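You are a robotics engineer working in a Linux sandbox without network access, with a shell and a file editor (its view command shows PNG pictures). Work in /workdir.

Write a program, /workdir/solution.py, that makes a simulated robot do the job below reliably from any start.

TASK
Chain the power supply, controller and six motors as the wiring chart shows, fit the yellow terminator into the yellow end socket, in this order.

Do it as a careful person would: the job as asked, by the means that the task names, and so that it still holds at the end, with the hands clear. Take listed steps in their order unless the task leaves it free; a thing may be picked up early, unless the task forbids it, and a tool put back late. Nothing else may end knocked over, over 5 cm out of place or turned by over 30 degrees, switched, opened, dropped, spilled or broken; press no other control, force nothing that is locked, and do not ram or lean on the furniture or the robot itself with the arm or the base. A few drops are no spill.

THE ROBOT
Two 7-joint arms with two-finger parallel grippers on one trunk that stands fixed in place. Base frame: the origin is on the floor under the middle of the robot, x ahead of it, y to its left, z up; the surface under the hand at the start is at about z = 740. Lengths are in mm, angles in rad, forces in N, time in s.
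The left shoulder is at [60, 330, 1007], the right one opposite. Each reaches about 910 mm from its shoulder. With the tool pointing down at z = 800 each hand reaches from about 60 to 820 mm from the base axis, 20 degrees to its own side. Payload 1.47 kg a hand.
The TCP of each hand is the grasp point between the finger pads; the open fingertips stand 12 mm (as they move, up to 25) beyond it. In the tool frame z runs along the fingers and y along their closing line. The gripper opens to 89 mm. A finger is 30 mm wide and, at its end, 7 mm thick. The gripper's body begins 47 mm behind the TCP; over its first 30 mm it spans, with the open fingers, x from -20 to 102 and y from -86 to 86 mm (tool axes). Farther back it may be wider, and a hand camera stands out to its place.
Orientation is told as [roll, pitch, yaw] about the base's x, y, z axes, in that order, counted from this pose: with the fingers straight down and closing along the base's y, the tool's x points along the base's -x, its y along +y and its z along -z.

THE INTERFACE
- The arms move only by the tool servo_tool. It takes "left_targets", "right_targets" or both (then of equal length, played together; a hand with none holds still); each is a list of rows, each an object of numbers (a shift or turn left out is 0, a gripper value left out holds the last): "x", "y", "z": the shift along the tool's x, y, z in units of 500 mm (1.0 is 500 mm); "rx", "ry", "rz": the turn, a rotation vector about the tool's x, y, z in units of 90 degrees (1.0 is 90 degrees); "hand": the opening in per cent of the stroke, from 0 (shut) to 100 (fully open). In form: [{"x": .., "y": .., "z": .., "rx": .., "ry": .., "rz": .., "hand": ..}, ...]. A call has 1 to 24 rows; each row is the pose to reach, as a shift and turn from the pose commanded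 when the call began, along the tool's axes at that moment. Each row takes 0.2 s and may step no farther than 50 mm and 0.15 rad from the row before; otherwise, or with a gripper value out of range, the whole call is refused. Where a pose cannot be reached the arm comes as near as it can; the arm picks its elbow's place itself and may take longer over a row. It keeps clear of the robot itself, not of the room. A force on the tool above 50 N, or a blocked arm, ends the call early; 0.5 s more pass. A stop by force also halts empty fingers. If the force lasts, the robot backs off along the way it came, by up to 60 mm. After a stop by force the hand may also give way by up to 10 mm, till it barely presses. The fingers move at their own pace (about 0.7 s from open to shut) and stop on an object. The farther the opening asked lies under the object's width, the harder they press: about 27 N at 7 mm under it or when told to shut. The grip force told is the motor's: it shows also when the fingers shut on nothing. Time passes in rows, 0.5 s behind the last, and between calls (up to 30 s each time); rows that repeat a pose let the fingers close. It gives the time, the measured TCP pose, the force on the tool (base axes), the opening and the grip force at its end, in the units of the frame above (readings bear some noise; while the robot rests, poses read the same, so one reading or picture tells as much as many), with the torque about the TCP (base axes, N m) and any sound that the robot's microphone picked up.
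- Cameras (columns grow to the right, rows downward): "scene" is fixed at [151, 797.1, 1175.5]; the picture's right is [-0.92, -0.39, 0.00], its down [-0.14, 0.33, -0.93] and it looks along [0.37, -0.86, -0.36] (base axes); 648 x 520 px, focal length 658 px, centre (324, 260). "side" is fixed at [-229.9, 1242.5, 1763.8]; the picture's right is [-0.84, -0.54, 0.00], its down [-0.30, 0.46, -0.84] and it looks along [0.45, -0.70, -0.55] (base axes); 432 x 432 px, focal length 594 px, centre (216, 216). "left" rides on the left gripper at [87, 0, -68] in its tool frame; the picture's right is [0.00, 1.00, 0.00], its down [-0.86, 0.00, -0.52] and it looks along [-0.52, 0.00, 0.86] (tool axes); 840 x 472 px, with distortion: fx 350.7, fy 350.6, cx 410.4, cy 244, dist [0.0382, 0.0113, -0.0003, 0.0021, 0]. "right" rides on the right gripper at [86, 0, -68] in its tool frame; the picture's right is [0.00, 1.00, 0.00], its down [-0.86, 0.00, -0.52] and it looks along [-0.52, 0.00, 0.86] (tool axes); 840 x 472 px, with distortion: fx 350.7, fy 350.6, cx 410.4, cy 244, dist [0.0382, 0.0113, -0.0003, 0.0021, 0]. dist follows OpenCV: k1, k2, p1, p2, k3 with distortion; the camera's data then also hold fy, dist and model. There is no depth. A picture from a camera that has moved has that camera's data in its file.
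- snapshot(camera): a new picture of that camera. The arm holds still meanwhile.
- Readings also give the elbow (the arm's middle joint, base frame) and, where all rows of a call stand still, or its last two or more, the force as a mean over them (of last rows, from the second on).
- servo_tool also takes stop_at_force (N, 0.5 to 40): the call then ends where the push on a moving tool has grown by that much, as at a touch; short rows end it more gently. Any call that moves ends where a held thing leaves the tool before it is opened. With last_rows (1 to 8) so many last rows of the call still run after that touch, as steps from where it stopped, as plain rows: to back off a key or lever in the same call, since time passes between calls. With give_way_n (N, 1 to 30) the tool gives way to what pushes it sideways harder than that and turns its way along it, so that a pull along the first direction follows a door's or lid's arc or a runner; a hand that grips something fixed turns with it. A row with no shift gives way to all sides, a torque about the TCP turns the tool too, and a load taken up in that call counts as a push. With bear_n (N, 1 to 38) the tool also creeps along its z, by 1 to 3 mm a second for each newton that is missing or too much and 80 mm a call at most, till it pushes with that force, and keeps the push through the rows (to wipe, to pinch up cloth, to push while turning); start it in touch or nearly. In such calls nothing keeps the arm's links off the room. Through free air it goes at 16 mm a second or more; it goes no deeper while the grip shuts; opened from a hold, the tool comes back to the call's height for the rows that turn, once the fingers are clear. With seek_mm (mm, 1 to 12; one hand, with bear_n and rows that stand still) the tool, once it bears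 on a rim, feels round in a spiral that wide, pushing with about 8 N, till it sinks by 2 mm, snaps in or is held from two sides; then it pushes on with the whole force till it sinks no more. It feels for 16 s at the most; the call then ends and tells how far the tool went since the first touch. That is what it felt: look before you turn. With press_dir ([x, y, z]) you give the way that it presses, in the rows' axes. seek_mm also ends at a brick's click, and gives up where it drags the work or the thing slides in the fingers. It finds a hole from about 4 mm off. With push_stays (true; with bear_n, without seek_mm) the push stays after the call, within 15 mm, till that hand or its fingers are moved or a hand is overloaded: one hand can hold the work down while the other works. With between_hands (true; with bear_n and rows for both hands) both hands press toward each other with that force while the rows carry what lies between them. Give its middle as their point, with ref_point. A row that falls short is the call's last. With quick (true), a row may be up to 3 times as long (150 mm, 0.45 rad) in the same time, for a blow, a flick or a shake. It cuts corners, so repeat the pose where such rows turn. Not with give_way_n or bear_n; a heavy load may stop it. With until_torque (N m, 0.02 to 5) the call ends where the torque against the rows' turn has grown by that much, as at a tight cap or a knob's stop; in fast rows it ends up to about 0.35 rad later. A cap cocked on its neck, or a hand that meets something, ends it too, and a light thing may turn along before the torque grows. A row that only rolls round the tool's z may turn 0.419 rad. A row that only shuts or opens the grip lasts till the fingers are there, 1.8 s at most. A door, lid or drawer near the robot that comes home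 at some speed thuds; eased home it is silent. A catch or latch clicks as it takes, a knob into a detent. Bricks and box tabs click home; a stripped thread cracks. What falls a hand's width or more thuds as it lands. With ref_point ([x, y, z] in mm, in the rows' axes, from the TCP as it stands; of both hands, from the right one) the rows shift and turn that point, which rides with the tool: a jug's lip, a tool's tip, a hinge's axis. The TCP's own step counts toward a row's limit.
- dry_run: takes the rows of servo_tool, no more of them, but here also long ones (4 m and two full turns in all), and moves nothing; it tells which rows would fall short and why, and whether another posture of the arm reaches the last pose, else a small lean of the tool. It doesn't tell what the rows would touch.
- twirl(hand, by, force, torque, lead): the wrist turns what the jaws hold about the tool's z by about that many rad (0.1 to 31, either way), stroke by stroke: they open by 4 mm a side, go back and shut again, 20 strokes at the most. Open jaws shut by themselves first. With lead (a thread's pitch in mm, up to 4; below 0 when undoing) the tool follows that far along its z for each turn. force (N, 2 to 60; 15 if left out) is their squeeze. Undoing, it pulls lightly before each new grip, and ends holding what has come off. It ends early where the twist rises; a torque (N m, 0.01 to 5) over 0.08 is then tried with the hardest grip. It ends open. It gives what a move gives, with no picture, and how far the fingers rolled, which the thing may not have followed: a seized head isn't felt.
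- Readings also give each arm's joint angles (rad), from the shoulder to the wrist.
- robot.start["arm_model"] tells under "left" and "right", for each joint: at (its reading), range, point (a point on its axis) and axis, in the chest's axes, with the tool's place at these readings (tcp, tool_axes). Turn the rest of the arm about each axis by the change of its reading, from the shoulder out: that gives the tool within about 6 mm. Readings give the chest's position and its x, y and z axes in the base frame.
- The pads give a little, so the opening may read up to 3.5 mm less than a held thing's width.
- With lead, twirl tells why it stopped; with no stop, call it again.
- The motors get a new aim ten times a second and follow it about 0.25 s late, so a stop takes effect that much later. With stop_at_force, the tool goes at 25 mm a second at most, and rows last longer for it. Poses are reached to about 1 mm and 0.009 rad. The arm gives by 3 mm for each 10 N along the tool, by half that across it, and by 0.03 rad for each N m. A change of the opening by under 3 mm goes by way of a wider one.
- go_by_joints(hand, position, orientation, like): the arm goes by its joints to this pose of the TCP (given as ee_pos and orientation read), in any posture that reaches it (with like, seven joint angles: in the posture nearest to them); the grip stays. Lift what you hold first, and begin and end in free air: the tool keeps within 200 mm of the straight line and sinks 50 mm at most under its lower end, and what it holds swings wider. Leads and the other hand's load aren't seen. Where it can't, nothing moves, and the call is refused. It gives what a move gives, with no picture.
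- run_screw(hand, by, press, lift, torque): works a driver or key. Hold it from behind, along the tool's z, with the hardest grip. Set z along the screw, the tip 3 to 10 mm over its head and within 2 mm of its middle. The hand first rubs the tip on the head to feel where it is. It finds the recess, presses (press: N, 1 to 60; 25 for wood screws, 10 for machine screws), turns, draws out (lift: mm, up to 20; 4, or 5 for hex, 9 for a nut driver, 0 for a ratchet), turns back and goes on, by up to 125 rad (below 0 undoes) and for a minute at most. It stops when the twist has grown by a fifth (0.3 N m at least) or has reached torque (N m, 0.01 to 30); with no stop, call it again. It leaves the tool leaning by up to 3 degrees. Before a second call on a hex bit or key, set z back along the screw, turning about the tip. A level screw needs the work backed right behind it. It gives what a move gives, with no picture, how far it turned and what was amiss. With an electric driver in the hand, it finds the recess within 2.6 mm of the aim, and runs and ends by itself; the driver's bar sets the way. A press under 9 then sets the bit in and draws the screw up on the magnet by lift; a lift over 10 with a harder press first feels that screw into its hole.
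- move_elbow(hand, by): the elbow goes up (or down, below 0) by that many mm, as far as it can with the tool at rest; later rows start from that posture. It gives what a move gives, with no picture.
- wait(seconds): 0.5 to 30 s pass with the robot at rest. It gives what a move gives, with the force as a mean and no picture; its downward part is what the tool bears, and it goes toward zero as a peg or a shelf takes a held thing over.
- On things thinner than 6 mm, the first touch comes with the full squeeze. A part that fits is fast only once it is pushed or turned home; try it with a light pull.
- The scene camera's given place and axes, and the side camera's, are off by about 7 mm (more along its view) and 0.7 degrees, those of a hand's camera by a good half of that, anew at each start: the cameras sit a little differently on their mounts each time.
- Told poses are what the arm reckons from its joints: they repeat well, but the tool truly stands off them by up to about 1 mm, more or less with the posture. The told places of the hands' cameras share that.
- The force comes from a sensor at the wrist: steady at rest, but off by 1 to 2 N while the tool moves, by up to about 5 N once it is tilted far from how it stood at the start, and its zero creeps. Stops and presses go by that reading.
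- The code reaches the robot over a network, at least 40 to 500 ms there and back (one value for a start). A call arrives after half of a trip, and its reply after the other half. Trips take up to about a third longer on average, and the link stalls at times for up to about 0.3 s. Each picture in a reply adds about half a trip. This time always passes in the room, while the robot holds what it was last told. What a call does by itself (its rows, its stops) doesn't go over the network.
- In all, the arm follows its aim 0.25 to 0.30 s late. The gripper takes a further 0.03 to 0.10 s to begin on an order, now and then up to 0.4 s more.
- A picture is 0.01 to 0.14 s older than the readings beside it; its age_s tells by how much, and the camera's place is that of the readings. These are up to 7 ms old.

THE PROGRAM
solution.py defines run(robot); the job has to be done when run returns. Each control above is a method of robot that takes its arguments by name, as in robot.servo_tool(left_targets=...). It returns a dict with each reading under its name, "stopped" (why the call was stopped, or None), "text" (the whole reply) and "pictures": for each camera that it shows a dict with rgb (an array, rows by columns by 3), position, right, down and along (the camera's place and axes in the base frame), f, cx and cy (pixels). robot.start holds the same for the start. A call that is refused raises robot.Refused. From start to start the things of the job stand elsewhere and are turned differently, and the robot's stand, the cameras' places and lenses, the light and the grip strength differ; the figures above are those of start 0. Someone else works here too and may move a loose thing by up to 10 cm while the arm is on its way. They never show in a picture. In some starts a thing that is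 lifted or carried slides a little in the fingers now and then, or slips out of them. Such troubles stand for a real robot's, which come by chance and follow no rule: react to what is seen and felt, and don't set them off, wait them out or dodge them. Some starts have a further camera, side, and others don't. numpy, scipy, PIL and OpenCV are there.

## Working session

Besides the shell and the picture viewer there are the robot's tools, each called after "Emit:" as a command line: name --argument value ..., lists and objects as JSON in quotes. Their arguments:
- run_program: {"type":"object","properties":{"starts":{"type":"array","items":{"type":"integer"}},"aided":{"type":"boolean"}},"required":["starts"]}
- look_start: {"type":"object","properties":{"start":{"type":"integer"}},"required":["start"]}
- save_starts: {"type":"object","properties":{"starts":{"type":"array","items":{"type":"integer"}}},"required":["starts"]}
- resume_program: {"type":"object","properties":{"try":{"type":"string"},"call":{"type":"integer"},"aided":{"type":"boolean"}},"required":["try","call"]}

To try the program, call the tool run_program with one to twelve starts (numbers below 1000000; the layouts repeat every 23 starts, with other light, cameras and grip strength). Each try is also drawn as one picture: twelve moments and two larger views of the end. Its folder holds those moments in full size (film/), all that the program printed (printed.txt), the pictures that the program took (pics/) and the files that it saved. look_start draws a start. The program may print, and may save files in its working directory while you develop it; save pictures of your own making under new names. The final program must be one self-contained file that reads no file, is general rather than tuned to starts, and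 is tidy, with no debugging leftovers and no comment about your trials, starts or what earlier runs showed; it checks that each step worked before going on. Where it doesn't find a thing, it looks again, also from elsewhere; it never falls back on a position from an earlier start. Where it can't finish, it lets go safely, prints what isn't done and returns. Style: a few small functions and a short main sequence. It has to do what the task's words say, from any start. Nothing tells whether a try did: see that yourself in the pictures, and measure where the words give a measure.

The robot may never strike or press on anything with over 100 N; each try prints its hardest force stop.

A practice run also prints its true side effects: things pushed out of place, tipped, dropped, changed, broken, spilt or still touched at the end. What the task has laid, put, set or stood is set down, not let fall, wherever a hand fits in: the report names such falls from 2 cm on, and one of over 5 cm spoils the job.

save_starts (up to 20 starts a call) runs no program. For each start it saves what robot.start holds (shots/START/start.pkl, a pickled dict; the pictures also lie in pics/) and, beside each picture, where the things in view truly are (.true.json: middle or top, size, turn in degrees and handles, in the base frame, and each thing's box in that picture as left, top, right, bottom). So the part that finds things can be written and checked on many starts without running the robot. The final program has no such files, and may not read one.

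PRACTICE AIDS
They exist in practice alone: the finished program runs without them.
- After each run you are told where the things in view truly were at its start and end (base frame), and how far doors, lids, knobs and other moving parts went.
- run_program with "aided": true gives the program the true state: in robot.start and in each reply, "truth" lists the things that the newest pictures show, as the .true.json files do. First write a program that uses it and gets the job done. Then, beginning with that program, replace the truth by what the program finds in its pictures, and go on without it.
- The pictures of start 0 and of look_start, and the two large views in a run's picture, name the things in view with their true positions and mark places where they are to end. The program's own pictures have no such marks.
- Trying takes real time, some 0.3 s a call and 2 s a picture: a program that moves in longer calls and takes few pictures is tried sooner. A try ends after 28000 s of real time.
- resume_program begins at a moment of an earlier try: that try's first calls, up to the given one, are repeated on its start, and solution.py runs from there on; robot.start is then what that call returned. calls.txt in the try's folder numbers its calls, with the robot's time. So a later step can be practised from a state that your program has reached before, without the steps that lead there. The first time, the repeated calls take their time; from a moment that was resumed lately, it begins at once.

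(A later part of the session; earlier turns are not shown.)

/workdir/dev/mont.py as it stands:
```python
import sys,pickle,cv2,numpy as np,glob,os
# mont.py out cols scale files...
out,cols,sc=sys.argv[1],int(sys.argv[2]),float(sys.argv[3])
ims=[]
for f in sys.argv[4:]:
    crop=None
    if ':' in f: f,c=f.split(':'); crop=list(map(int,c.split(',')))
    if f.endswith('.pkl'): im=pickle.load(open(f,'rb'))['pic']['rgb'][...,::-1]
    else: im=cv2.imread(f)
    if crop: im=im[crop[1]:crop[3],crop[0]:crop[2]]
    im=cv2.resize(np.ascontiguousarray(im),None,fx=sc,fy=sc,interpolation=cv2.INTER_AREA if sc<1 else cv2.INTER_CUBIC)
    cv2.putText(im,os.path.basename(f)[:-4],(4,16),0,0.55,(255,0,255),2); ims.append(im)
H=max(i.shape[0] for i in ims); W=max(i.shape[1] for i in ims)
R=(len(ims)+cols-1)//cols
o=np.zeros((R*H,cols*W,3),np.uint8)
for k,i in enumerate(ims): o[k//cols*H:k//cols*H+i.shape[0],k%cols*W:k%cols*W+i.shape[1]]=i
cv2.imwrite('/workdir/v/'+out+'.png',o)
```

Emit:
run_program --starts '[17,15,12,19,5,4]'

```text
start 17: the program crashed; ended at 524 s after 255 calls; force stops 0; side effects: bus lead5 a is still touched; bus lead5 b is still touched; picture: runs/017_start17/film.png
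truly, at the start (base frame, mm): red lead middle [685.0, 307.0, 743.0]; red plug middle [584.0, 358.0, 746.0], turned -117.0 degrees; red plug middle [785.0, 256.0, 746.0], turned -117.0 degrees; blue lead middle [606.0, 258.0, 743.0]; blue plug middle [495.0, 253.0, 746.0], turned -87.0 degrees; blue plug middle [717.0, 264.0, 746.0], turned -87.0 degrees; blue lead middle [605.0, 223.0, 743.0]; blue plug middle [494.0, 217.0, 746.0], turned -87.0 degrees; blue plug middle [717.0, 228.0, 746.0], turned -87.0 degrees; blue lead middle [656.0, 167.0, 743.0]; blue plug middle [546.0, 149.0, 746.0], turned -81.0 degrees; blue plug middle [766.0, 185.0, 746.0], turned -81.0 degrees; blue lead middle [720.0, -300.0, 743.0]; blue plug middle [610.0, -319.0, 746.0], turned -79.0 degrees; blue plug middle [831.0, -284.0, 746.0], turned -81.0 degrees; blue lead middle [595.0, -296.0, 747.0]
truly, at the end (base frame, mm): red lead middle [685.0, 307.0, 743.0]; red plug middle [584.0, 358.0, 746.0], turned -117.0 degrees; red plug middle [785.0, 256.0, 746.0], turned -117.0 degrees; blue lead middle [606.0, 258.0, 743.0]; blue plug middle [495.0, 253.0, 746.0], turned -87.0 degrees; blue plug middle [717.0, 264.0, 746.0], turned -87.0 degrees; blue lead middle [605.0, 223.0, 743.0]; blue plug middle [494.0, 217.0, 746.0], turned -87.0 degrees; blue plug middle [717.0, 228.0, 746.0], turned -87.0 degrees; blue lead middle [656.0, 167.0, 743.0]; blue plug middle [546.0, 149.0, 746.0], turned -82.0 degrees; blue plug middle [766.0, 185.0, 746.0], turned -80.0 degrees; blue lead middle [720.0, -300.0, 743.0]; blue plug middle [610.0, -318.0, 746.0], turned -80.0 degrees; blue plug middle [831.0, -284.0, 746.0], turned -81.0 degrees; blue lead middle [528.0, 6.0, 780.0]
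49, in find_hanging
    raise Setback("the plug hangs askew")
<run_path>.Setback: the plug hangs askew

During handling of the above exception, another exception occurred:

Traceback (most recent call last):
  File "solution.py", line 994, in run
    if all(attempt(rig, connect, CHAIN[i]) for i in links) and key == (0, 0):
       ~~~^^^^^^^^^^^^^^^^^^^^^^^^^^^^^^^^^^^^^^^^^^^^^^^^
  File "solution.py", line 994, in <genexpr>
    if all(attempt(rig, connect, CHAIN[i]) for i in links) and key == (0, 0):
           ~~~~~~~^^^^^^^^^^^^^^^^^^^^^^^^
  File "solution.py", line 869, in attempt
    step(rig, *arguments)
    ~~~~^^^^^^^^^^^^^^^^^
  File "solution.py", line 934, in g
    try: out = f(*a, **k)
               ~^^^^^^^^^
  File "solution.py", line 799, in connect
    take_both_ends(rig, link.colour)
    ~~~~~~~~~~~~~~^^^^^^^^^^^^^^^^^^
  File "solution.py", line 734, in take_both_ends
    take_free_end(rig, *rig.holds, colour)
    ~~~~~~~~~~~~~^^^^^^^^^^^^^^^^^^^^^^^^^
  File "solution.py", line 715, in take_free_end
    lay_out(rig, holder, colour)
    ~~~~~~~^^^^^^^^^^^^^^^^^^^^^
  File "solution.py", line 934, in g
    try: out = f(*a, **k)
               ~^^^^^^^^^
  File "solution.py", line 703, in lay_out
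    rig.move({hand: trailing(rig, hand, 90, 15)}, speed=0.7)
    ~~~~~~~~^^^^^^^^^^^^^^^^^^^^^^^^^^^^^^^^^^^^^^^^^^^^^^^^
  File "solution.py", line 974, in _move2
    now = _cur.get('now'); _move(self, *a, **k); _cur['moves'] = _cur.get('moves', 0) + 1
                           ~~~~~^^^^^^^^^^^^^^^
  File "solution.py", line 395, in move
    self.play({hand: [path((done + part) / calls) for part in eased] for hand, path in paths.items()}, **options)
    ~~~~~~~~~^^^^^^^^^^^^^^^^^^^^^^^^^^^^^^^^^^^^^^^^^^^^^^^^^^^^^^^^^^^^^^^^^^^^^^^^^^^^^^^^^^^^^^^^^^^^^^^^^^^^
  File "solution.py", line 959, in _play2
    _play(self, poses, opening, **o)
    ~~~~~^^^^^^^^^^^^^^^^^^^^^^^^^^^
  File "solution.py", line 385, in play
    self.call("servo_tool", **options)
    ~~~~~~~~~^^^^^^^^^^^^^^^^^^^^^^^^^
  File "solution.py", line 908, in _call2
    if self.reading['time_s'] > _N.get('limit', 2000): raise Abort('dev time limit')
                                                       ^^^^^^^^^^^^^^^^^^^^^^^^^^^^^
<run_path>.Abort: dev time limit

start 15: the program ran to its end; ended at 331 s after 147 calls; force stops 4, the hardest at 62 N; side effects: none; picture: runs/017_start15/film.png
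truly, at the start (base frame, mm): red lead middle [477.0, 302.0, 743.0]; red plug middle [371.0, 266.0, 746.0], turned -72.0 degrees; red plug middle [584.0, 336.0, 746.0], turned -72.0 degrees; blue lead middle [337.0, 227.0, 743.0]; blue plug middle [226.0, 216.0, 746.0], turned -84.0 degrees; blue plug middle [448.0, 237.0, 746.0], turned -84.0 degrees; blue lead middle [431.0, 180.0, 743.0]; blue plug middle [321.0, 160.0, 746.0], turned -80.0 degrees; blue plug middle [541.0, 199.0, 746.0], turned -80.0 degrees; blue lead middle [511.0, 143.0, 743.0]; blue plug middle [404.0, 113.0, 746.0], turned -74.0 degrees; blue plug middle [618.0, 173.0, 746.0], turned -74.0 degrees; blue lead middle [506.0, -373.0, 743.0]; blue plug middle [401.0, -337.0, 746.0], turned -109.0 degrees; blue plug middle [612.0, -409.0, 746.0], turned -109.0 degrees; blue lead middle [451.0, -436.0, 743.0]
truly, at the end (base frame, mm): red lead middle [293.0, 26.0, 767.0]; red plug middle [296.0, 75.0, 753.0], turned -64.0 degrees; red plug middle [278.0, -1.0, 749.0], turned 33.0 degrees; blue lead middle [337.0, 227.0, 743.0]; blue plug middle [226.0, 216.0, 746.0], turned -84.0 degrees; blue plug middle [448.0, 237.0, 746.0], turned -84.0 degrees; blue lead middle [431.0, 180.0, 743.0]; blue plug middle [321.0, 160.0, 746.0], turned -80.0 degrees; blue plug middle [541.0, 199.0, 746.0], turned -80.0 degrees; blue lead middle [511.0, 143.0, 743.0]; blue plug middle [404.0, 113.0, 746.0], turned -74.0 degrees; blue plug middle [618.0, 173.0, 746.0], turned -74.0 degrees; blue lead middle [506.0, -373.0, 743.0]; blue plug middle [401.0, -337.0, 746.0], turned -109.0 degrees; blue plug middle [612.0, -409.0, 746.0], turned -109.0 degrees; blue lead middle [451.0, -436.0, 743.0]
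Setback in connect: the plug slipped out of the right hand
Laying the lead out anew: the plug hangs askew
Setback in connect: a move fell short
Setback in connect: a move was cut short: stopped in row 5 (right hand): the force on the tool passed its limit at 51 N (the readings are from after the stop) (hand on the other arm); the commanded pose is now the measured one
Setback in connect: a move was cut short: stopped in row 10 (right hand): the force on the tool passed its limit at 58 N (the readings are from after the stop) (hand on the other arm); the commanded pose is now the measured one
Setback in connect: a move was cut short: stopped in row 9 (left hand): the force on the tool passed its limit at 62 N (the readings are from after the stop) (hand on the other arm); the commanded pose is now the measured one
Setback in connect: a move was cut short: stopped in row 8 (left hand): the force on the tool passed its limit at 62 N (the readings are from after the stop) (hand on the other arm); the commanded pose is now the measured one

start 12: the program ran to its end; ended at 320 s after 145 calls; force stops 0; side effects: none; picture: runs/017_start12/film.png
truly, at the start (base frame, mm): red lead middle [495.0, 408.0, 743.0]; red plug middle [383.0, 420.0, 746.0], turned -96.0 degrees; red plug middle [607.0, 395.0, 746.0], turned -96.0 degrees; blue lead middle [465.0, 355.0, 743.0]; blue plug middle [354.0, 370.0, 746.0], turned -98.0 degrees; blue plug middle [575.0, 339.0, 746.0], turned -98.0 degrees; blue lead middle [457.0, 305.0, 743.0]; blue plug middle [349.0, 329.0, 746.0], turned -102.0 degrees; blue plug middle [566.0, 281.0, 746.0], turned -102.0 degrees; blue lead middle [374.0, 300.0, 743.0]; blue plug middle [274.0, 349.0, 746.0],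 turned -116.0 degrees; blue plug middle [474.0, 251.0, 746.0], turned -116.0 degrees; blue lead middle [384.0, -189.0, 743.0]; blue plug middle [272.0, -188.0, 746.0], turned -91.0 degrees; blue plug middle [495.0, -192.0, 746.0], turned -91.0 degrees; blue lead middle [352.0, -281.0, 743.0]
truly, at the end (base frame, mm): red lead middle [397.0, 201.0, 829.0]; red plug middle [346.0, 182.0, 793.0], turned -180.0 degrees; red plug middle [437.0, 181.0, 793.0], turned 178.0 degrees; blue lead middle [465.0, 355.0, 743.0]; blue plug middle [354.0, 370.0, 746.0], turned -98.0 degrees; blue plug middle [575.0, 339.0, 746.0], turned -98.0 degrees; blue lead middle [457.0, 305.0, 743.0]; blue plug middle [349.0, 329.0, 746.0], turned -102.0 degrees; blue plug middle [566.0, 281.0, 746.0], turned -102.0 degrees; blue lead middle [374.0, 300.0, 743.0]; blue plug middle [274.0, 349.0, 746.0], turned -116.0 degrees; blue plug middle [474.0, 251.0, 746.0], turned -116.0 degrees; blue lead middle [384.0, -189.0, 743.0]; blue plug middle [272.0, -188.0, 746.0], turned -91.0 degrees; blue plug middle [495.0, -192.0, 746.0], turned -91.0 degrees; blue lead middle [352.0, -281.0, 743.0]
Setback in connect: the plug slipped out of the left hand

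start 19: the program crashed; ended at 522 s after 223 calls; force stops 0; side effects: none; picture: runs/017_start19/film.png
truly, at the start (base frame, mm): red lead middle [403.0, 491.0, 743.0]; red plug middle [298.0, 450.0, 746.0], turned -69.0 degrees; red plug middle [508.0, 532.0, 746.0], turned -69.0 degrees; blue lead middle [535.0, 435.0, 743.0]; blue plug middle [428.0, 407.0, 746.0], turned -75.0 degrees; blue plug middle [643.0, 463.0, 746.0], turned -75.0 degrees; blue lead middle [477.0, 391.0, 743.0]; blue plug middle [367.0, 369.0, 746.0], turned -79.0 degrees; blue plug middle [586.0, 411.0, 746.0], turned -79.0 degrees; blue lead middle [400.0, 340.0, 743.0]; blue plug middle [291.0, 364.0, 746.0], turned -102.0 degrees; blue plug middle [508.0, 316.0, 746.0], turned -102.0 degrees; blue lead middle [396.0, -155.0, 745.0]; blue plug middle [284.0, -150.0, 746.0], turned -94.0 degrees; blue plug middle [507.0, -153.0, 747.0], turned -85.0 degrees; blue lead middle [502.0, -174.0, 743.0]
truly, at the end (base frame, mm): red lead middle [300.0, -2.0, 752.0]; red plug middle [299.0, -100.0, 754.0], turned 3.0 degrees; red plug middle [314.0, 100.0, 748.0], turned 6.0 degrees; blue lead middle [535.0, 435.0, 743.0]; blue plug middle [428.0, 407.0, 746.0], turned -75.0 degrees; blue plug middle [643.0, 463.0, 746.0], turned -75.0 degrees; blue lead middle [477.0, 391.0, 743.0]; blue plug middle [367.0, 369.0, 746.0], turned -79.0 degrees; blue plug middle [586.0, 411.0, 746.0], turned -79.0 degrees; blue lead middle [400.0, 340.0, 743.0]; blue plug middle [291.0, 364.0, 746.0], turned -102.0 degrees; blue plug middle [508.0, 316.0, 746.0], turned -102.0 degrees; blue lead middle [396.0, -155.0, 745.0]; blue plug middle [284.0, -150.0, 746.0],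 turned -94.0 degrees; blue plug middle [507.0, -153.0, 747.0], turned -85.0 degrees; blue lead middle [502.0, -174.0, 743.0]
    try: out = f(*a, **k)
               ~^^^^^^^^^
  File "solution.py", line 666, in take_hanging
    plug = find_hanging(rig, hand, colour)
  File "solution.py", line 649, in find_hanging
    raise Setback("the plug hangs askew")
<run_path>.Setback: the plug hangs askew

During handling of the above exception, another exception occurred:

Traceback (most recent call last):
  File "solution.py", line 994, in run
    if all(attempt(rig, connect, CHAIN[i]) for i in links) and key == (0, 0):
       ~~~^^^^^^^^^^^^^^^^^^^^^^^^^^^^^^^^^^^^^^^^^^^^^^^^
  File "solution.py", line 994, in <genexpr>
    if all(attempt(rig, connect, CHAIN[i]) for i in links) and key == (0, 0):
           ~~~~~~~^^^^^^^^^^^^^^^^^^^^^^^^
  File "solution.py", line 869, in attempt
    step(rig, *arguments)
    ~~~~^^^^^^^^^^^^^^^^^
  File "solution.py", line 934, in g
    try: out = f(*a, **k)
               ~^^^^^^^^^
  File "solution.py", line 799, in connect
    take_both_ends(rig, link.colour)
    ~~~~~~~~~~~~~~^^^^^^^^^^^^^^^^^^
  File "solution.py", line 734, in take_both_ends
    take_free_end(rig, *rig.holds, colour)
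    ~~~~~~~~~~~~~^^^^^^^^^^^^^^^^^^^^^^^^^
  File "solution.py", line 715, in take_free_end
    lay_out(rig, holder, colour)
    ~~~~~~~^^^^^^^^^^^^^^^^^^^^^
  File "solution.py", line 934, in g
    try: out = f(*a, **k)
               ~^^^^^^^^^
  File "solution.py", line 694, in lay_out
    withdraw(rig)
    ~~~~~~~~^^^^^
  File "solution.py", line 934, in g
    try: out = f(*a, **k)
               ~^^^^^^^^^
  File "solution.py", line 849, in withdraw
    rig.grip(hand, max(rig.opening(hand), 22))
    ~~~~~~~~^^^^^^^^^^^^^^^^^^^^^^^^^^^^^^^^^^
  File "solution.py", line 418, in grip
    self.play({hand: [self.at(hand)]}, opening)
    ~~~~~~~~~^^^^^^^^^^^^^^^^^^^^^^^^^^^^^^^^^^
  File "solution.py", line 959, in _play2
    _play(self, poses, opening, **o)
    ~~~~~^^^^^^^^^^^^^^^^^^^^^^^^^^^
  File "solution.py", line 385, in play
    self.call("servo_tool", **options)
    ~~~~~~~~~^^^^^^^^^^^^^^^^^^^^^^^^^
  File "solution.py", line 908, in _call2
    if self.reading['time_s'] > _N.get('limit', 2000): raise Abort('dev time limit')
                                                       ^^^^^^^^^^^^^^^^^^^^^^^^^^^^^
<run_path>.Abort: dev time limit

start 5: the program crashed; ended at 521 s after 239 calls; force stops 0; side effects: bus lead5 b is still touched; picture: runs/017_start5/film.png
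truly, at the start (base frame, mm): red lead middle [610.0, 415.0, 743.0]; red plug middle [498.0, 403.0, 746.0], turned -84.0 degrees; red plug middle [722.0, 425.0, 746.0], turned -84.0 degrees; blue lead middle [682.0, 347.0, 743.0]; blue plug middle [571.0, 339.0, 746.0], turned -86.0 degrees; blue plug middle [793.0, 355.0, 746.0], turned -86.0 degrees; blue lead middle [579.0, 264.0, 743.0]; blue plug middle [468.0, 278.0, 746.0], turned -97.0 degrees; blue plug middle [690.0, 249.0, 746.0], turned -97.0 degrees; blue lead middle [581.0, 186.0, 743.0]; blue plug middle [470.0, 171.0, 746.0], turned -82.0 degrees; blue plug middle [691.0, 201.0, 746.0], turned -82.0 degrees; blue lead middle [685.0, -294.0, 743.0]; blue plug middle [581.0, -256.0, 746.0], turned -110.0 degrees; blue plug middle [790.0, -332.0, 746.0], turned -110.0 degrees; blue lead middle [550.0, -312.0, 743.0]
truly, at the end (base frame, mm): red lead middle [610.0, 415.0, 743.0]; red plug middle [498.0, 403.0, 746.0], turned -84.0 degrees; red plug middle [722.0, 425.0, 746.0], turned -84.0 degrees; blue lead middle [682.0, 347.0, 743.0]; blue plug middle [571.0, 339.0, 746.0], turned -86.0 degrees; blue plug middle [793.0, 355.0, 746.0], turned -86.0 degrees; blue lead middle [579.0, 264.0, 743.0]; blue plug middle [468.0, 278.0, 746.0], turned -97.0 degrees; blue plug middle [690.0, 249.0, 746.0], turned -97.0 degrees; blue lead middle [580.0, 186.0, 743.0]; blue plug middle [470.0, 171.0, 746.0], turned -83.0 degrees; blue plug middle [691.0, 201.0, 746.0], turned -82.0 degrees; blue lead middle [685.0, -294.0, 743.0]; blue plug middle [581.0, -256.0, 746.0], turned -110.0 degrees; blue plug middle [790.0, -332.0, 746.0], turned -110.0 degrees; blue lead middle [452.0, 12.0, 762.0]
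run_path>.Setback: the plug hangs askew

During handling of the above exception, another exception occurred:

Traceback (most recent call last):
  File "solution.py", line 994, in run
    if all(attempt(rig, connect, CHAIN[i]) for i in links) and key == (0, 0):
       ~~~^^^^^^^^^^^^^^^^^^^^^^^^^^^^^^^^^^^^^^^^^^^^^^^^
  File "solution.py", line 994, in <genexpr>
    if all(attempt(rig, connect, CHAIN[i]) for i in links) and key == (0, 0):
           ~~~~~~~^^^^^^^^^^^^^^^^^^^^^^^^
  File "solution.py", line 869, in attempt
    step(rig, *arguments)
    ~~~~^^^^^^^^^^^^^^^^^
  File "solution.py", line 934, in g
    try: out = f(*a, **k)
               ~^^^^^^^^^
  File "solution.py", line 799, in connect
    take_both_ends(rig, link.colour)
    ~~~~~~~~~~~~~~^^^^^^^^^^^^^^^^^^
  File "solution.py", line 734, in take_both_ends
    take_free_end(rig, *rig.holds, colour)
    ~~~~~~~~~~~~~^^^^^^^^^^^^^^^^^^^^^^^^^
  File "solution.py", line 715, in take_free_end
    lay_out(rig, holder, colour)
    ~~~~~~~^^^^^^^^^^^^^^^^^^^^^
  File "solution.py", line 934, in g
    try: out = f(*a, **k)
               ~^^^^^^^^^
  File "solution.py", line 701, in lay_out
    take_lying(rig, hand, colour, min(plugs, key=lambda plug: np.linalg.norm(plug[:3, 3] - spot)))
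    ~~~~~~~~~~^^^^^^^^^^^^^^^^^^^^^^^^^^^^^^^^^^^^^^^^^^^^^^^^^^^^^^^^^^^^^^^^^^^^^^^^^^^^^^^^^^^^
  File "solution.py", line 934, in g
    try: out = f(*a, **k)
               ~^^^^^^^^^
  File "solution.py", line 604, in take_lying
    close_on(rig, hand, plug, (WIDE, THICK))
    ~~~~~~~~^^^^^^^^^^^^^^^^^^^^^^^^^^^^^^^^
  File "solution.py", line 589, in close_on
    width = rig.grip(hand, 0)
  File "solution.py", line 418, in grip
    self.play({hand: [self.at(hand)]}, opening)
    ~~~~~~~~~^^^^^^^^^^^^^^^^^^^^^^^^^^^^^^^^^^
  File "solution.py", line 959, in _play2
    _play(self, poses, opening, **o)
    ~~~~~^^^^^^^^^^^^^^^^^^^^^^^^^^^
  File "solution.py", line 385, in play
    self.call("servo_tool", **options)
    ~~~~~~~~~^^^^^^^^^^^^^^^^^^^^^^^^^
  File "solution.py", line 908, in _call2
    if self.reading['time_s'] > _N.get('limit', 2000): raise Abort('dev time limit')
                                                       ^^^^^^^^^^^^^^^^^^^^^^^^^^^^^
<run_path>.Abort: dev time limit

start 4: the program crashed; ended at 523 s after 243 calls; force stops 0; side effects: bus lead5 a is still touched; picture: runs/017_start4/film.png
truly, at the start (base frame, mm): red lead middle [542.0, 313.0, 743.0]; red plug middle [437.0, 355.0, 746.0], turned -112.0 degrees; red plug middle [646.0, 270.0, 746.0], turned -112.0 degrees; blue lead middle [513.0, 203.0, 743.0]; blue plug middle [403.0, 187.0, 746.0], turned -82.0 degrees; blue plug middle [624.0, 218.0, 746.0], turned -82.0 degrees; blue lead middle [394.0, 289.0, 743.0]; blue plug middle [289.0, 328.0, 746.0], turned -110.0 degrees; blue plug middle [498.0, 250.0, 746.0], turned -110.0 degrees; blue lead middle [398.0, 217.0, 743.0]; blue plug middle [287.0, 227.0, 746.0], turned -96.0 degrees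; blue plug middle [509.0, 206.0, 749.0], turned -96.0 degrees; blue lead middle [522.0, -283.0, 745.0]; blue plug middle [410.0, -280.0, 747.0], turned -89.0 degrees; blue plug middle [633.0, -292.0, 746.0], turned -94.0 degrees; blue lead middle [401.0, -270.0, 743.0]
truly, at the end (base frame, mm): red lead middle [542.0, 313.0, 743.0]; red plug middle [437.0, 355.0, 746.0], turned -112.0 degrees; red plug middle [646.0, 270.0, 746.0], turned -112.0 degrees; blue lead middle [403.0, 75.0, 854.0]; blue plug middle [397.0, 98.0, 794.0], turned -179.0 degrees; blue plug middle [397.0, 43.0, 794.0], turned -179.0 degrees; blue lead middle [394.0, 289.0, 743.0]; blue plug middle [289.0, 328.0, 746.0], turned -110.0 degrees; blue plug middle [498.0, 250.0, 746.0], turned -110.0 degrees; blue lead middle [398.0, 218.0, 743.0]; blue plug middle [287.0, 227.0, 746.0], turned -96.0 degrees; blue plug middle [510.0, 213.0, 746.0], turned -91.0 degrees; blue lead middle [439.0, -266.0, 743.0]; blue plug middle [328.0, -250.0, 746.0], turned -99.0 degrees; blue plug middle [549.0, -280.0, 746.0], turned -96.0 degrees; blue lead middle [453.0, -37.0, 912.0]
ect: the plug slipped out of the right hand
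Setback in connect: the plug slipped out of the left hand
Traceback (most recent call last):
  File "solution.py", line 994, in run
    if all(attempt(rig, connect, CHAIN[i]) for i in links) and key == (0, 0):
       ~~~^^^^^^^^^^^^^^^^^^^^^^^^^^^^^^^^^^^^^^^^^^^^^^^^
  File "solution.py", line 994, in <genexpr>
    if all(attempt(rig, connect, CHAIN[i]) for i in links) and key == (0, 0):
           ~~~~~~~^^^^^^^^^^^^^^^^^^^^^^^^
  File "solution.py", line 869, in attempt
    step(rig, *arguments)
    ~~~~^^^^^^^^^^^^^^^^^
  File "solution.py", line 934, in g
    try: out = f(*a, **k)
               ~^^^^^^^^^
  File "solution.py", line 799, in connect
    take_both_ends(rig, link.colour)
    ~~~~~~~~~~~~~~^^^^^^^^^^^^^^^^^^
  File "solution.py", line 734, in take_both_ends
    take_free_end(rig, *rig.holds, colour)
    ~~~~~~~~~~~~~^^^^^^^^^^^^^^^^^^^^^^^^^
  File "solution.py", line 708, in take_free_end
    hang_lead(rig, holder)
    ~~~~~~~~~^^^^^^^^^^^^^
  File "solution.py", line 969, in g
    return f(*a, **k)
  File "solution.py", line 934, in g
    try: out = f(*a, **k)
               ~^^^^^^^^^
  File "solution.py", line 620, in hang_lead
    rig.move({hand: shifted(here, (high - here[2, 3]) * Z)}, speed=0.5)
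    ~~~~~~~~^^^^^^^^^^^^^^^^^^^^^^^^^^^^^^^^^^^^^^^^^^^^^^^^^^^^^^^^^^^
  File "solution.py", line 974, in _move2
    now = _cur.get('now'); _move(self, *a, **k); _cur['moves'] = _cur.get('moves', 0) + 1
                           ~~~~~^^^^^^^^^^^^^^^
  File "solution.py", line 395, in move
    self.play({hand: [path((done + part) / calls) for part in eased] for hand, path in paths.items()}, **options)
    ~~~~~~~~~^^^^^^^^^^^^^^^^^^^^^^^^^^^^^^^^^^^^^^^^^^^^^^^^^^^^^^^^^^^^^^^^^^^^^^^^^^^^^^^^^^^^^^^^^^^^^^^^^^^^
  File "solution.py", line 959, in _play2
    _play(self, poses, opening, **o)
    ~~~~~^^^^^^^^^^^^^^^^^^^^^^^^^^^
  File "solution.py", line 385, in play
    self.call("servo_tool", **options)
    ~~~~~~~~~^^^^^^^^^^^^^^^^^^^^^^^^^
  File "solution.py", line 908, in _call2
    if self.reading['time_s'] > _N.get('limit', 2000): raise Abort('dev time limit')
                                                       ^^^^^^^^^^^^^^^^^^^^^^^^^^^^^
<run_path>.Abort: dev time limit
```

```bash
cd /workdir/runs; f(){ grep -v '^  #\|pic \|awk \|^close\|take_lying\|withdraw\|^SETB' 017_start$1/log.txt | sed -e 's/ | err.*//' -e 's/\(blue\|red\) at \[[^]]*\]//' | cut -c1-110 | tr '\n' ';' | sed -e 's/;>> /; /g' | fold -w 4000 | cut -c1-2600 | head -1; echo; }; for s in 17 19 5 4 15; do echo "=== $s"; f $s; done
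```

```text
=== 17
>> survey #0;board [686.7  81.9 785. ] -0.21 [  2.4  -0.6 -10.6] [ 0.9  3.7 -5.1]; connect 1 IN #28; pick_up blue #28; hang_lead right #36; take_hanging left blue #39;hang off [2.4 6.5 5.4]  yaw 85 tilt 1 match 95;PRINT Laying the lead out anew: the lead is twisted; lay_out right blue #45; set_down right #52; straighten right #80; set_down right #83; hang_lead left #88; take_hanging right blue #90;hang off [ 7.1 -7.4 10.9]  yaw -87 tilt 9 match 80;hang off [-7.3  4.4 -2.1]  yaw 2 tilt 14 match 88;held right off [1.  0.5 0.6] rot [-0.  -2.7  0.2]  yaw 2 tilt 14 match 97; straighten left #107; set_down left #111; hang_lead right #116; take_hanging left blue #118;hang off [-7.  -4.7  0. ]  yaw 31 tilt 23 match 94;PRINT Laying the lead out anew: the plug hangs askew; lay_out right blue #126; set_down right #135;PRINT Setback in connect: the left fingers shut to 19.2 mm, which is not a plug; connect 1 IN #158; pick_up blue #158;PRINT Setback in connect: the left fingers shut to 19.6 mm, which is not a plug; connect 1 IN #173; pick_up blue #173; hang_lead left #181; take_hanging right blue #184;hang off [41.  23.2 19.8]  yaw 36 tilt 18 match 92;hang off [-0.3  0.2  1.1]  yaw -2 tilt 15 match 92;held right off [ 1.   0.4 -0.2] rot [ 0.2 -1.2  0.1]  yaw -2 tilt 14 match 86; straighten left #198; set_down left #200; hang_lead right #206; take_hanging left blue #208;hang off [-18.2  -1.1   2.1]  yaw -52 tilt 21 match 91;PRINT Laying the lead out anew: the plug hangs askew; lay_out right blue #214; set_down right #223;

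=== 19
>> survey #0;board [487. 233. 785.] -0.09 [ 2.2 -0.2  3.9] [ 4.1 -0.8  3.2]; connect 24V OUT #22; pick_up red #22; hang_lead left #30;FAULT ['hang_lead', 1, 3, 'left'] left;PRINT Setback in connect: the plug slipped out of the left hand; connect 24V OUT #40; pick_up red #40; hang_lead left #50; take_hanging right red #52;hang off [ 0.3 -3.  18.8]  yaw -6 tilt 6 match 91;held right off [-0.7 -0.2  0.2] rot [-0.2  1.1 -0.1]  yaw -6 tilt 7 match 97; straighten left #61; set_down left #63; hang_lead right #68; take_hanging left red #70;hang off [  1.4 -14.7  -8.6]  yaw -8 tilt 21 match 96;PRINT Laying the lead out anew: the plug hangs askew; lay_out right red #80; set_down right #89;PRINT Setback in connect: the plug slipped out of the left hand; connect 24V OUT #129; hang_lead right #129; take_hanging left red #132;hang off [-18.6 -78.4   9.8]  yaw 56 tilt 19 match 93;PRINT Laying the lead out anew: the lead is twisted; lay_out right red #139; set_down right #147;PRINT Setback in connect: the plug was not found where it was laid; connect 24V OUT #161; pick_up red #161; hang_lead left #170; take_hanging right red #174;hang off [-14.4  69.2  -9.7]  yaw 6 tilt 15 match 94;hang off [-0.7  0.7  0.6]  yaw -1 tilt 14 match 94;held right off [-0.6 -0.1 -0.7] rot [ 0.1  0.3 -0.1]  yaw -1 tilt 14 match 97; straighten left #189; set_down left #191; hang_lead right #196; take_hanging left red #198;hang off [-3.  -7.9 -2.5]  yaw -5 tilt 22 match 94;PRINT Laying the lead out anew: the plug hangs askew; lay_out right red #208; set_down right #216;

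=== 5
>> survey #0;board [636.1 131.5 785. ] 0.07 [-0.   6.6 -5.8] [ 0.7  3.5 -4.5]; connect 1 IN #28; pick_up blue #28; hang_lead right #36; take_hanging left blue #39;hang off [0.4 5.5 2.2]  yaw -6 tilt 3 match 94;held left off [-0.6 -0.6  0.3] rot [-0.7  0.3 -0.2]  yaw -6 tilt 2 match 97; straighten right #49; set_down right #51; hang_lead left #56; take_hanging right blue #58;hang off [ 6.8 -1.7 -3.9]  yaw 2 tilt 4 match 82;held right off [0.2 0.5 2.4] rot [ 0.  -1.1  0.2]  yaw 1 tilt 5 match 96; bring_to_sockets 1 IN #67;FAULT ['bring_to_sockets', 1, 3, 'left'] left;PRINT Setback in connect: the plug slipped out of the left hand; connect 1 IN #77; hang_lead right #77; take_hanging left blue #79;hang off [ -6.9 -20.3   5.6]  yaw -66 tilt 41 match 90;PRINT Laying the lead out anew: the plug hangs askew; lay_out right blue #85; set_down right #92;PRINT Setback in connect: the plug was not found where it was laid; connect 1 IN #118; hang_lead left #118; take_hanging right blue #120;hang off [ 6.6  8.2 15.9]  yaw -90 tilt 7 match 0;PRINT Laying the lead out anew: the hanging plug was not seen; lay_out left blue #124; set_down left #131;PRINT Setback in connect: the plug was not found where it was laid; connect 1 IN #156; hang_lead left #156; take_hanging right blue #158;hang off [35.7 27.8 28.3]  yaw -40 tilt 32 match 73;PRINT Laying the lead out anew: the plug hangs askew; lay_out left blue #162; set_down left #169;PRINT Setback in connect: a move fell short; connect 1 IN #199; hang_lead left #199; take_hanging right blue #201;hang off [31.7 15.9 28.7]  yaw -38 tilt 55 match 89;PRINT Laying the lead out anew: the plug hangs askew; lay_out left blue #205; set_down left #212;

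=== 4
>> survey #0;board [486.  132.8 785. ] 0.41 [-6.6 -3.5 -0.3] [-3.6  3.9  0. ]; connect 1 IN #21; pick_up blue #21;PRINT Setback in connect: the blue plug is no longer where it lay; connect 1 IN #32; pick_up blue #32; hang_lead left #41; take_hanging right blue #44;hang off [ 1.5 -4.5 -3.1]  yaw -1 tilt 4 match 95;held right off [0.7 0.2 0.2] rot [ 0.2 -1.4  0.1]  yaw -1 tilt 5 match 97; straighten left #53; set_down left #55; hang_lead right #60; take_hanging left blue #62;hang off [-3.6 -1.2 -1.3]  yaw -2 tilt 4 match 92;held left off [-0.3 -0.3  1.8] rot [-0.4 -0.1 -0.2]  yaw -2 tilt 4 match 98; bring_to_sockets 1 IN #73; plug_in right blue 1 IN #77;held right off [1.1 0.3 0.2] rot [ 0.2 -2.3  0.2]  yaw 0 tilt 1 match 97;SEEK right [ 0.6  0.5 -1.4] 4s heard: snap; plug_in left blue CTRL OUT #86;held left off [-0.6  0.9  0.7] rot [-1.1 -0.2 -0.4]  yaw 1 tilt 1 match 96;SEEK left [ 0.9 -1.2  0.6] 4s heard: snap; connect 2 IN #96; pick_up blue #96;PRINT Setback in connect: the blue plug is no longer where it lay; connect 2 IN #107; pick_up blue #107; hang_lead right #118;PRINT Setback in connect: the plug slipped out of the right hand; connect 2 IN #125; pick_up blue #125; hang_lead right #135; take_hanging left blue #139;hang off [ 2.6  3.8 10.6]  yaw -5 tilt 5 match 72;held left off [0.  0.  0.1] rot [-0.5 -0.  -0.1]  yaw -5 tilt 6 match 95; straighten right #152; set_down right #154; hang_lead left #159; take_hanging right blue #161;hang off [ 5.2  0.7 -5.5]  yaw 0 tilt 9 match 96;held right off [1.  0.1 0.8] rot [-0.2 -1.3  0.1]  yaw 0 tilt 10 match 93; bring_to_sockets 2 IN #172; plug_in right blue 2 IN #176;held right off [0.4 0.1 1.5] rot [-0.2 -1.9  0.1]  yaw 0 tilt 1 match 96;SEEK right [ 0.6 -1.9 -1.1] 4s heard: snap; plug_in left blue 1 OUT #185;held left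 off [ 0.1 -1.1 -0.5] rot [-0.8 -0.1 -0.2]  yaw 0 tilt 0 match 90;SEEK left [-0.2 -1.1  0.7] 5s heard: snap; connect 2 OUT #194; pick_up blue #194; hang_lead right #202; take_hanging left blue #205;hang off [1.6 6.5 6.2]  yaw -4 tilt 5 match 81;held left off [0.1 0.  0.7] rot [-0.  -0.1 -0.1]  yaw -5 tilt 5 match 98; straighten right #216; set_down right #218; hang_lead left #223; take_hanging right blue #225;hang off [ 7.  -3.3 -5.6]  yaw 2 tilt 7 match 95;held right off [ 1.2 -0.   1.2] rot [-0.2 -2.   0.1]  yaw 2 tilt 9 match 97; bring_to_sockets 2 OUT #235;PRINT Setback in connect: the plug slipped out of the left hand; connect 2 OUT #243; hang_lead right #243;

=== 15
>> survey #0;board [437.1  31.6 785. ] 0.09 [-2.2  2.7 -6.5] [-2.3  4.4 -4.1]; connect 24V OUT #27; pick_up red #27; hang_lead left #36; take_hanging right red #39;hang off [-0.7 -8.8 -0.1]  yaw -3 tilt 2 match 93;held right off [-0.5 -0.2  0.1] rot [-0.   4.  -0.1]  yaw -3 tilt 3 match 97; straighten left #48; set_down left #50; hang_lead right #55; take_hanging left red #57;hang off [-12.1  -8.6  -4.6]  yaw 9 tilt 6 match 93;held left off [-0.8  1.3  0.9] rot [ 1.   0.1 -0.4]  yaw 10 tilt 6 match 94; bring_to_sockets 24V OUT #68;FAULT ['bring_to_sockets', 1, 3, 'right'] right;PRINT Setback in connect: the plug slipped out of the right hand; connect 24V OUT #75; hang_lead left #75; take_hanging right red #77;hang off [37.5 28.2 10.1]  yaw -42 tilt 54 match 94;PRINT Laying the lead out anew: the plug hangs askew; lay_out left red #83; set_down left #91;PRINT Setback in connect: a move fell short; connect 24V OUT #128; straighten right #128;PRINT Setback in connect: a move was cut short: stopped in row 5 (right hand): the force on the tool passed it; connect 24V OUT #129; straighten right #129;PRINT Setback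 in connect: a move was cut short: stopped in row 10 (right hand): the force on the tool passed i; connect 24V OUT #131; straighten right #131;PRINT Setback in connect: a move was cut short: stopped in row 9 (left hand): the force on the tool passed its; connect 24V OUT #132; straighten right #132;PRINT Setback in connect: a move was cut short: stopped in row 8 (left hand): the force on the tool passed its; let_go #133;
```

```bash
cd /workdir/runs; grep -n -B12 "not found where" 017_start5/log.txt | grep pic | tr '\n' ' '; grep -n -B6 "not found where" 017_start19/log.txt | grep pic| tr '\n' ' '; grep -B8 "^SETBACK the left fingers" 017_start17/log.txt | grep pic| tr '\n' ' '; echo; sed -n '/>> lay_out left red #83/,/#132/p' 017_start15/log.txt | cut -c1-215 | grep -v "^PRINT\|^>> withdraw" | tail -42; grep -B7 "^SETBACK the plug slipped" 017_start4/log.txt | cut -c1-200
```

```text
152-   pic 019r 193-   pic 023l 204-   pic 024r 206-   pic 022l    pic 023l    pic 025l 
>> take_lying left red #103
  #104 t229 servo l (261,118,970) w88.5 F0 q 0.8 -0.6 0.0 2.6 0.0 1.2 1.0  
  #105 t231 servo l (243,114,836) w49.7 F1 q 0.8 -0.4 0.0 2.9 0.0 0.7 1.0  
   pic 018l
close moved [-2.6  0.9  0.5] red at [258.8 120.7 746. ] yaw -69 tilt 90 match 95
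  #107 t233 servo l (258,121,788) w27.6 F1 q 0.8 -0.2 0.0 2.9 0.0 0.5 1.2  
  #108 t234 servo l (260,120,771) w27.6 F1 q 0.8 -0.1 0.0 2.9 0.0 0.4 1.1  
  #109 t236 servo l (260,120,771) w16.1 F1 q 0.8 -0.1 0.0 2.9 0.0 0.4 1.1  
  #110 t237 servo l (259,120,801) w16.1 F0 q 0.8 -0.3 0.0 2.9 0.0 0.5 1.1  
  #111 t241 servo l (258,118,800) w16.1 F0 q 0.9 -0.3 -0.1 2.9 -0.0 0.5 0.2  
  #112 t246 servo l (257,115,800) w16.1 F0 q 1.1 -0.3 -0.3 2.9 -0.1 0.5 -0.6  
  #113 t250 servo r (258,-165,986) w88.9 F1 q -0.2 -1.0 0.7 2.5 0.4 1.5 1.8  
  #114 t252 move_ r (258,-165,985) w88.9 F0 q 0.6 -0.7 0.2 2.5 -0.0 1.4 2.3  
   pic 019r
>> take_lying right red #115
  #116 t257 servo r (260,-127,980) w88.9 F1 q 1.0 -0.8 -0.2 2.7 -0.2 1.2 0.8  
  #117 t262 servo r (263,-88,976) w88.9 F0 q 1.6 -0.7 -0.6 2.5 -0.4 1.2 -0.7  
  #118 t263 move_ r (263,-88,975) w88.9 F1 q 1.3 -0.6 -0.4 2.5 -0.2 1.2 -0.9  
  #119 t268 servo r (265,-51,970) w88.9 F0 q 1.7 -0.5 -0.7 2.4 -0.4 1.2 -2.4  
  #120 t270 move_ r (265,-51,970) w88.9 F1 q 1.3 -0.4 -0.3 2.4 -0.2 1.1 -2.6  
  #121 t272 servo r (282,-40,840) w50.0 F12 q 1.3 -0.2 -0.4 2.6 -0.1 0.7 -2.7  
   pic 020r
close moved [ 1.5 -1.7 -0.1] red at [266.3 -52.1 746. ] yaw -56 tilt 89 match 96
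  #123 t274 servo r (266,-52,785) w28.0 F2 q 1.3 -0.0 -0.4 2.7 -0.0 0.5 -2.8  
  #124 t275 servo r (266,-54,770) w28.0 F0 q 1.3 0.0 -0.4 2.7 -0.0 0.4 -2.8  
  #125 t276 servo r (266,-54,770) w11.9 F1 q 1.3 0.0 -0.4 2.7 -0.0 0.4 -2.8  
  #126 t278 servo r (266,-54,800) w11.9 F0 q 1.3 -0.1 -0.4 2.7 -0.1 0.6 -2.7  
  #127 t283 servo r (264,-56,800) w11.9 F1 q 1.2 -0.1 -0.3 2.7 -0.0 0.6 -1.5  
  #128 t288 servo r (241,-52,800) w11.9 F45 q 1.1 -0.2 -0.1 2.8 -0.2 0.4 -0.1  
SETBACK a move fell short
>> connect 24V OUT #128
>> straighten right #128
  #129 t290 servo l (271,111,847) w16.1 F4 q 1.1 -0.3 -0.3 2.7 -0.0 0.8 -0.6 r (245,-51,842) w11.9 F4 q 1.1 -0.3 -0.1 2.8 -0.2 0.6 -0.1 stopped in row 5 (right hand): the force on the tool passed its limit  
SETBACK a move was cut short: stopped in row 5 (right hand): the force on the tool passed its limit at 51 N (the readings are from after the stop) (hand on the other arm); the commanded pose is now the measured one
>> connect 24V OUT #129
>> straighten right #129
  #130 t292 servo l (272,111,935) w16.1 F1 q 1.0 -0.5 -0.3 2.6 -0.1 1.1 -0.6 r (245,-51,929) w11.9 F1 q 1.1 -0.5 -0.1 2.6 -0.2 0.9 -0.1  
  #131 t294 servo l (283,95,950) w16.1 F1 q 1.0 -0.4 -0.2 2.5 -0.0 1.2 -0.6 r (232,-49,940) w11.9 F1 q 1.1 -0.4 0.1 2.6 -0.2 1.0 0.5 stopped in row 10 (right hand): the force on the tool passed its limit 
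SETBACK a move was cut short: stopped in row 10 (right hand): the force on the tool passed its limit at 58 N (the readings are from after the stop) (hand on the other arm); the commanded pose is now the measured one
>> connect 24V OUT #131
>> straighten right #131
  #132 t297 servo l (288,80,963) w16.1 F3 q 1.0 -0.3 -0.2 2.4 -0.0 1.2 -0.5 r (223,-43,949) w11.9 F2 q 1.0 -0.4 0.2 2.4 -0.2 1.2 0.9 stopped in row 9 (left hand): the force on the tool passed its limit a 
   pic 023r
close moved [2.2 0.7 0.1] blue at [ 292.2 -246.3  746. ] yaw 78 tilt 91 match 96
  #116 t249 servo r (297,-247,789) w28.0 F1 q 0.0 -0.3 0.3 2.9 0.3 0.7 0.3  
  #117 t251 servo r (297,-248,772) w28.0 F1 q 0.0 -0.2 0.3 2.9 0.2 0.6 0.3  
  #118 t252 servo r (297,-248,772) w16.0 F1 q 0.0 -0.2 0.3 2.9 0.2 0.6 0.3  
>> hang_lead right #118
  #119 t255 servo r (297,-247,919) w0.0 F2 q 0.0 -0.6 0.2 2.7 0.2 1.2 0.3 stopped in row 12 (right hand): the held thing left the tool; the comm ['heard: thud']
SETBACK the plug slipped out of the right hand
--
  #234 t505 servo r (313,6,810) w16.0 F1 q 1.0 0.0 -0.2 2.6 1.8 0.5 0.7  
   pic 042r
held right off [ 1.2 -0.   1.2] rot [-0.2 -2.   0.1] blue at [313.   19.7 787.4] yaw 2 tilt 9 match 97
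>> bring_to_sockets 2 OUT #235
  #236 t507 servo l (294,35,888) w12.0 F1 q 1.0 -0.3 0.2 2.7 -0.9 0.7 -1.3 r (383,-20,890) w16.0 F1 q 0.9 -0.1 -0.2 2.5 0.9 0.6 1.5  
  #237 t510 servo l (273,-55,965) w12.0 F1 q 1.1 -0.1 -0.0 2.2 -0.1 1.0 -2.0 r (407,-14,979) w16.0 F1 q 0.9 -0.2 -0.3 2.4 0.6 0.8 1.7  
  #238 t512 servo l (354,-92,945) w0.0 F1 q 1.1 0.1 -0.1 2.0 -0.1 1.0 -2.1 r (488,-52,959) w16.0 F1 q 0.8 0.0 -0.4 2.2 0.7 0.9 1.5  
SETBACK the plug slipped out of the left hand
```

```bash
cd /workdir/runs; python3 ../dev/mont.py t 3 0.52 017_start5/018l.pkl 017_start5/019r.pkl 017_start5/024r.pkl 017_start19/022l.pkl 017_start17/023l.pkl 017_start15/019r.pkl 017_start15/016l.pkl 017_start15/015r.pkl 017_start5/016r.pkl; ls 017_start15/*.pkl 017_start5/*.pkl | xargs -n1 basename | tr '\n' ' '
```

```text
000l.pkl 001l.pkl 002l.pkl 003l.pkl 004r.pkl 005r.pkl 006r.pkl 007l.pkl 008l.pkl 009l.pkl 010r.pkl 011r.pkl 012r.pkl 013l.pkl 014l.pkl 015l.pkl 016r.pkl 017l.pkl 018l.pkl 019r.pkl 020r.pkl 000l.pkl 001l.pkl 002l.pkl 003l.pkl 004r.pkl 005r.pkl 006r.pkl 007r.pkl 008r.pkl 009r.pkl 010l.pkl 011l.pkl 012l.pkl 013r.pkl 014r.pkl 015r.pkl 016l.pkl 017l.pkl 018l.pkl 019r.pkl 020l.pkl 021r.pkl 022l.pkl 023l.pkl 024r.pkl 025l.pkl 026r.pkl 027l.pkl 028l.pkl 029r.pkl 030r.pkl 031l.pkl 032r.pkl 033l.pkl 034l.pkl 035r.pkl 036r.pkl Traceback (most recent call last):
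  File "/workdir/runs/../dev/mont.py", line 8, in <module>
    if f.endswith('.pkl'): im=pickle.load(open(f,'rb'))['pic']['rgb'][...,::-1]
                                          ~~~~^^^^^^^^
FileNotFoundError: [Errno 2] No such file or directory: '017_start15/016l.pkl'
```

```bash
cd /workdir/runs; python3 ../dev/mont.py t 3 0.52 017_start5/018l.pkl 017_start5/019r.pkl 017_start5/024r.pkl 017_start19/022l.pkl 017_start17/023l.pkl 017_start15/019r.pkl 017_start15/016r.pkl 017_start15/015l.pkl 017_start5/016l.pkl
```

```text
(no output)
```

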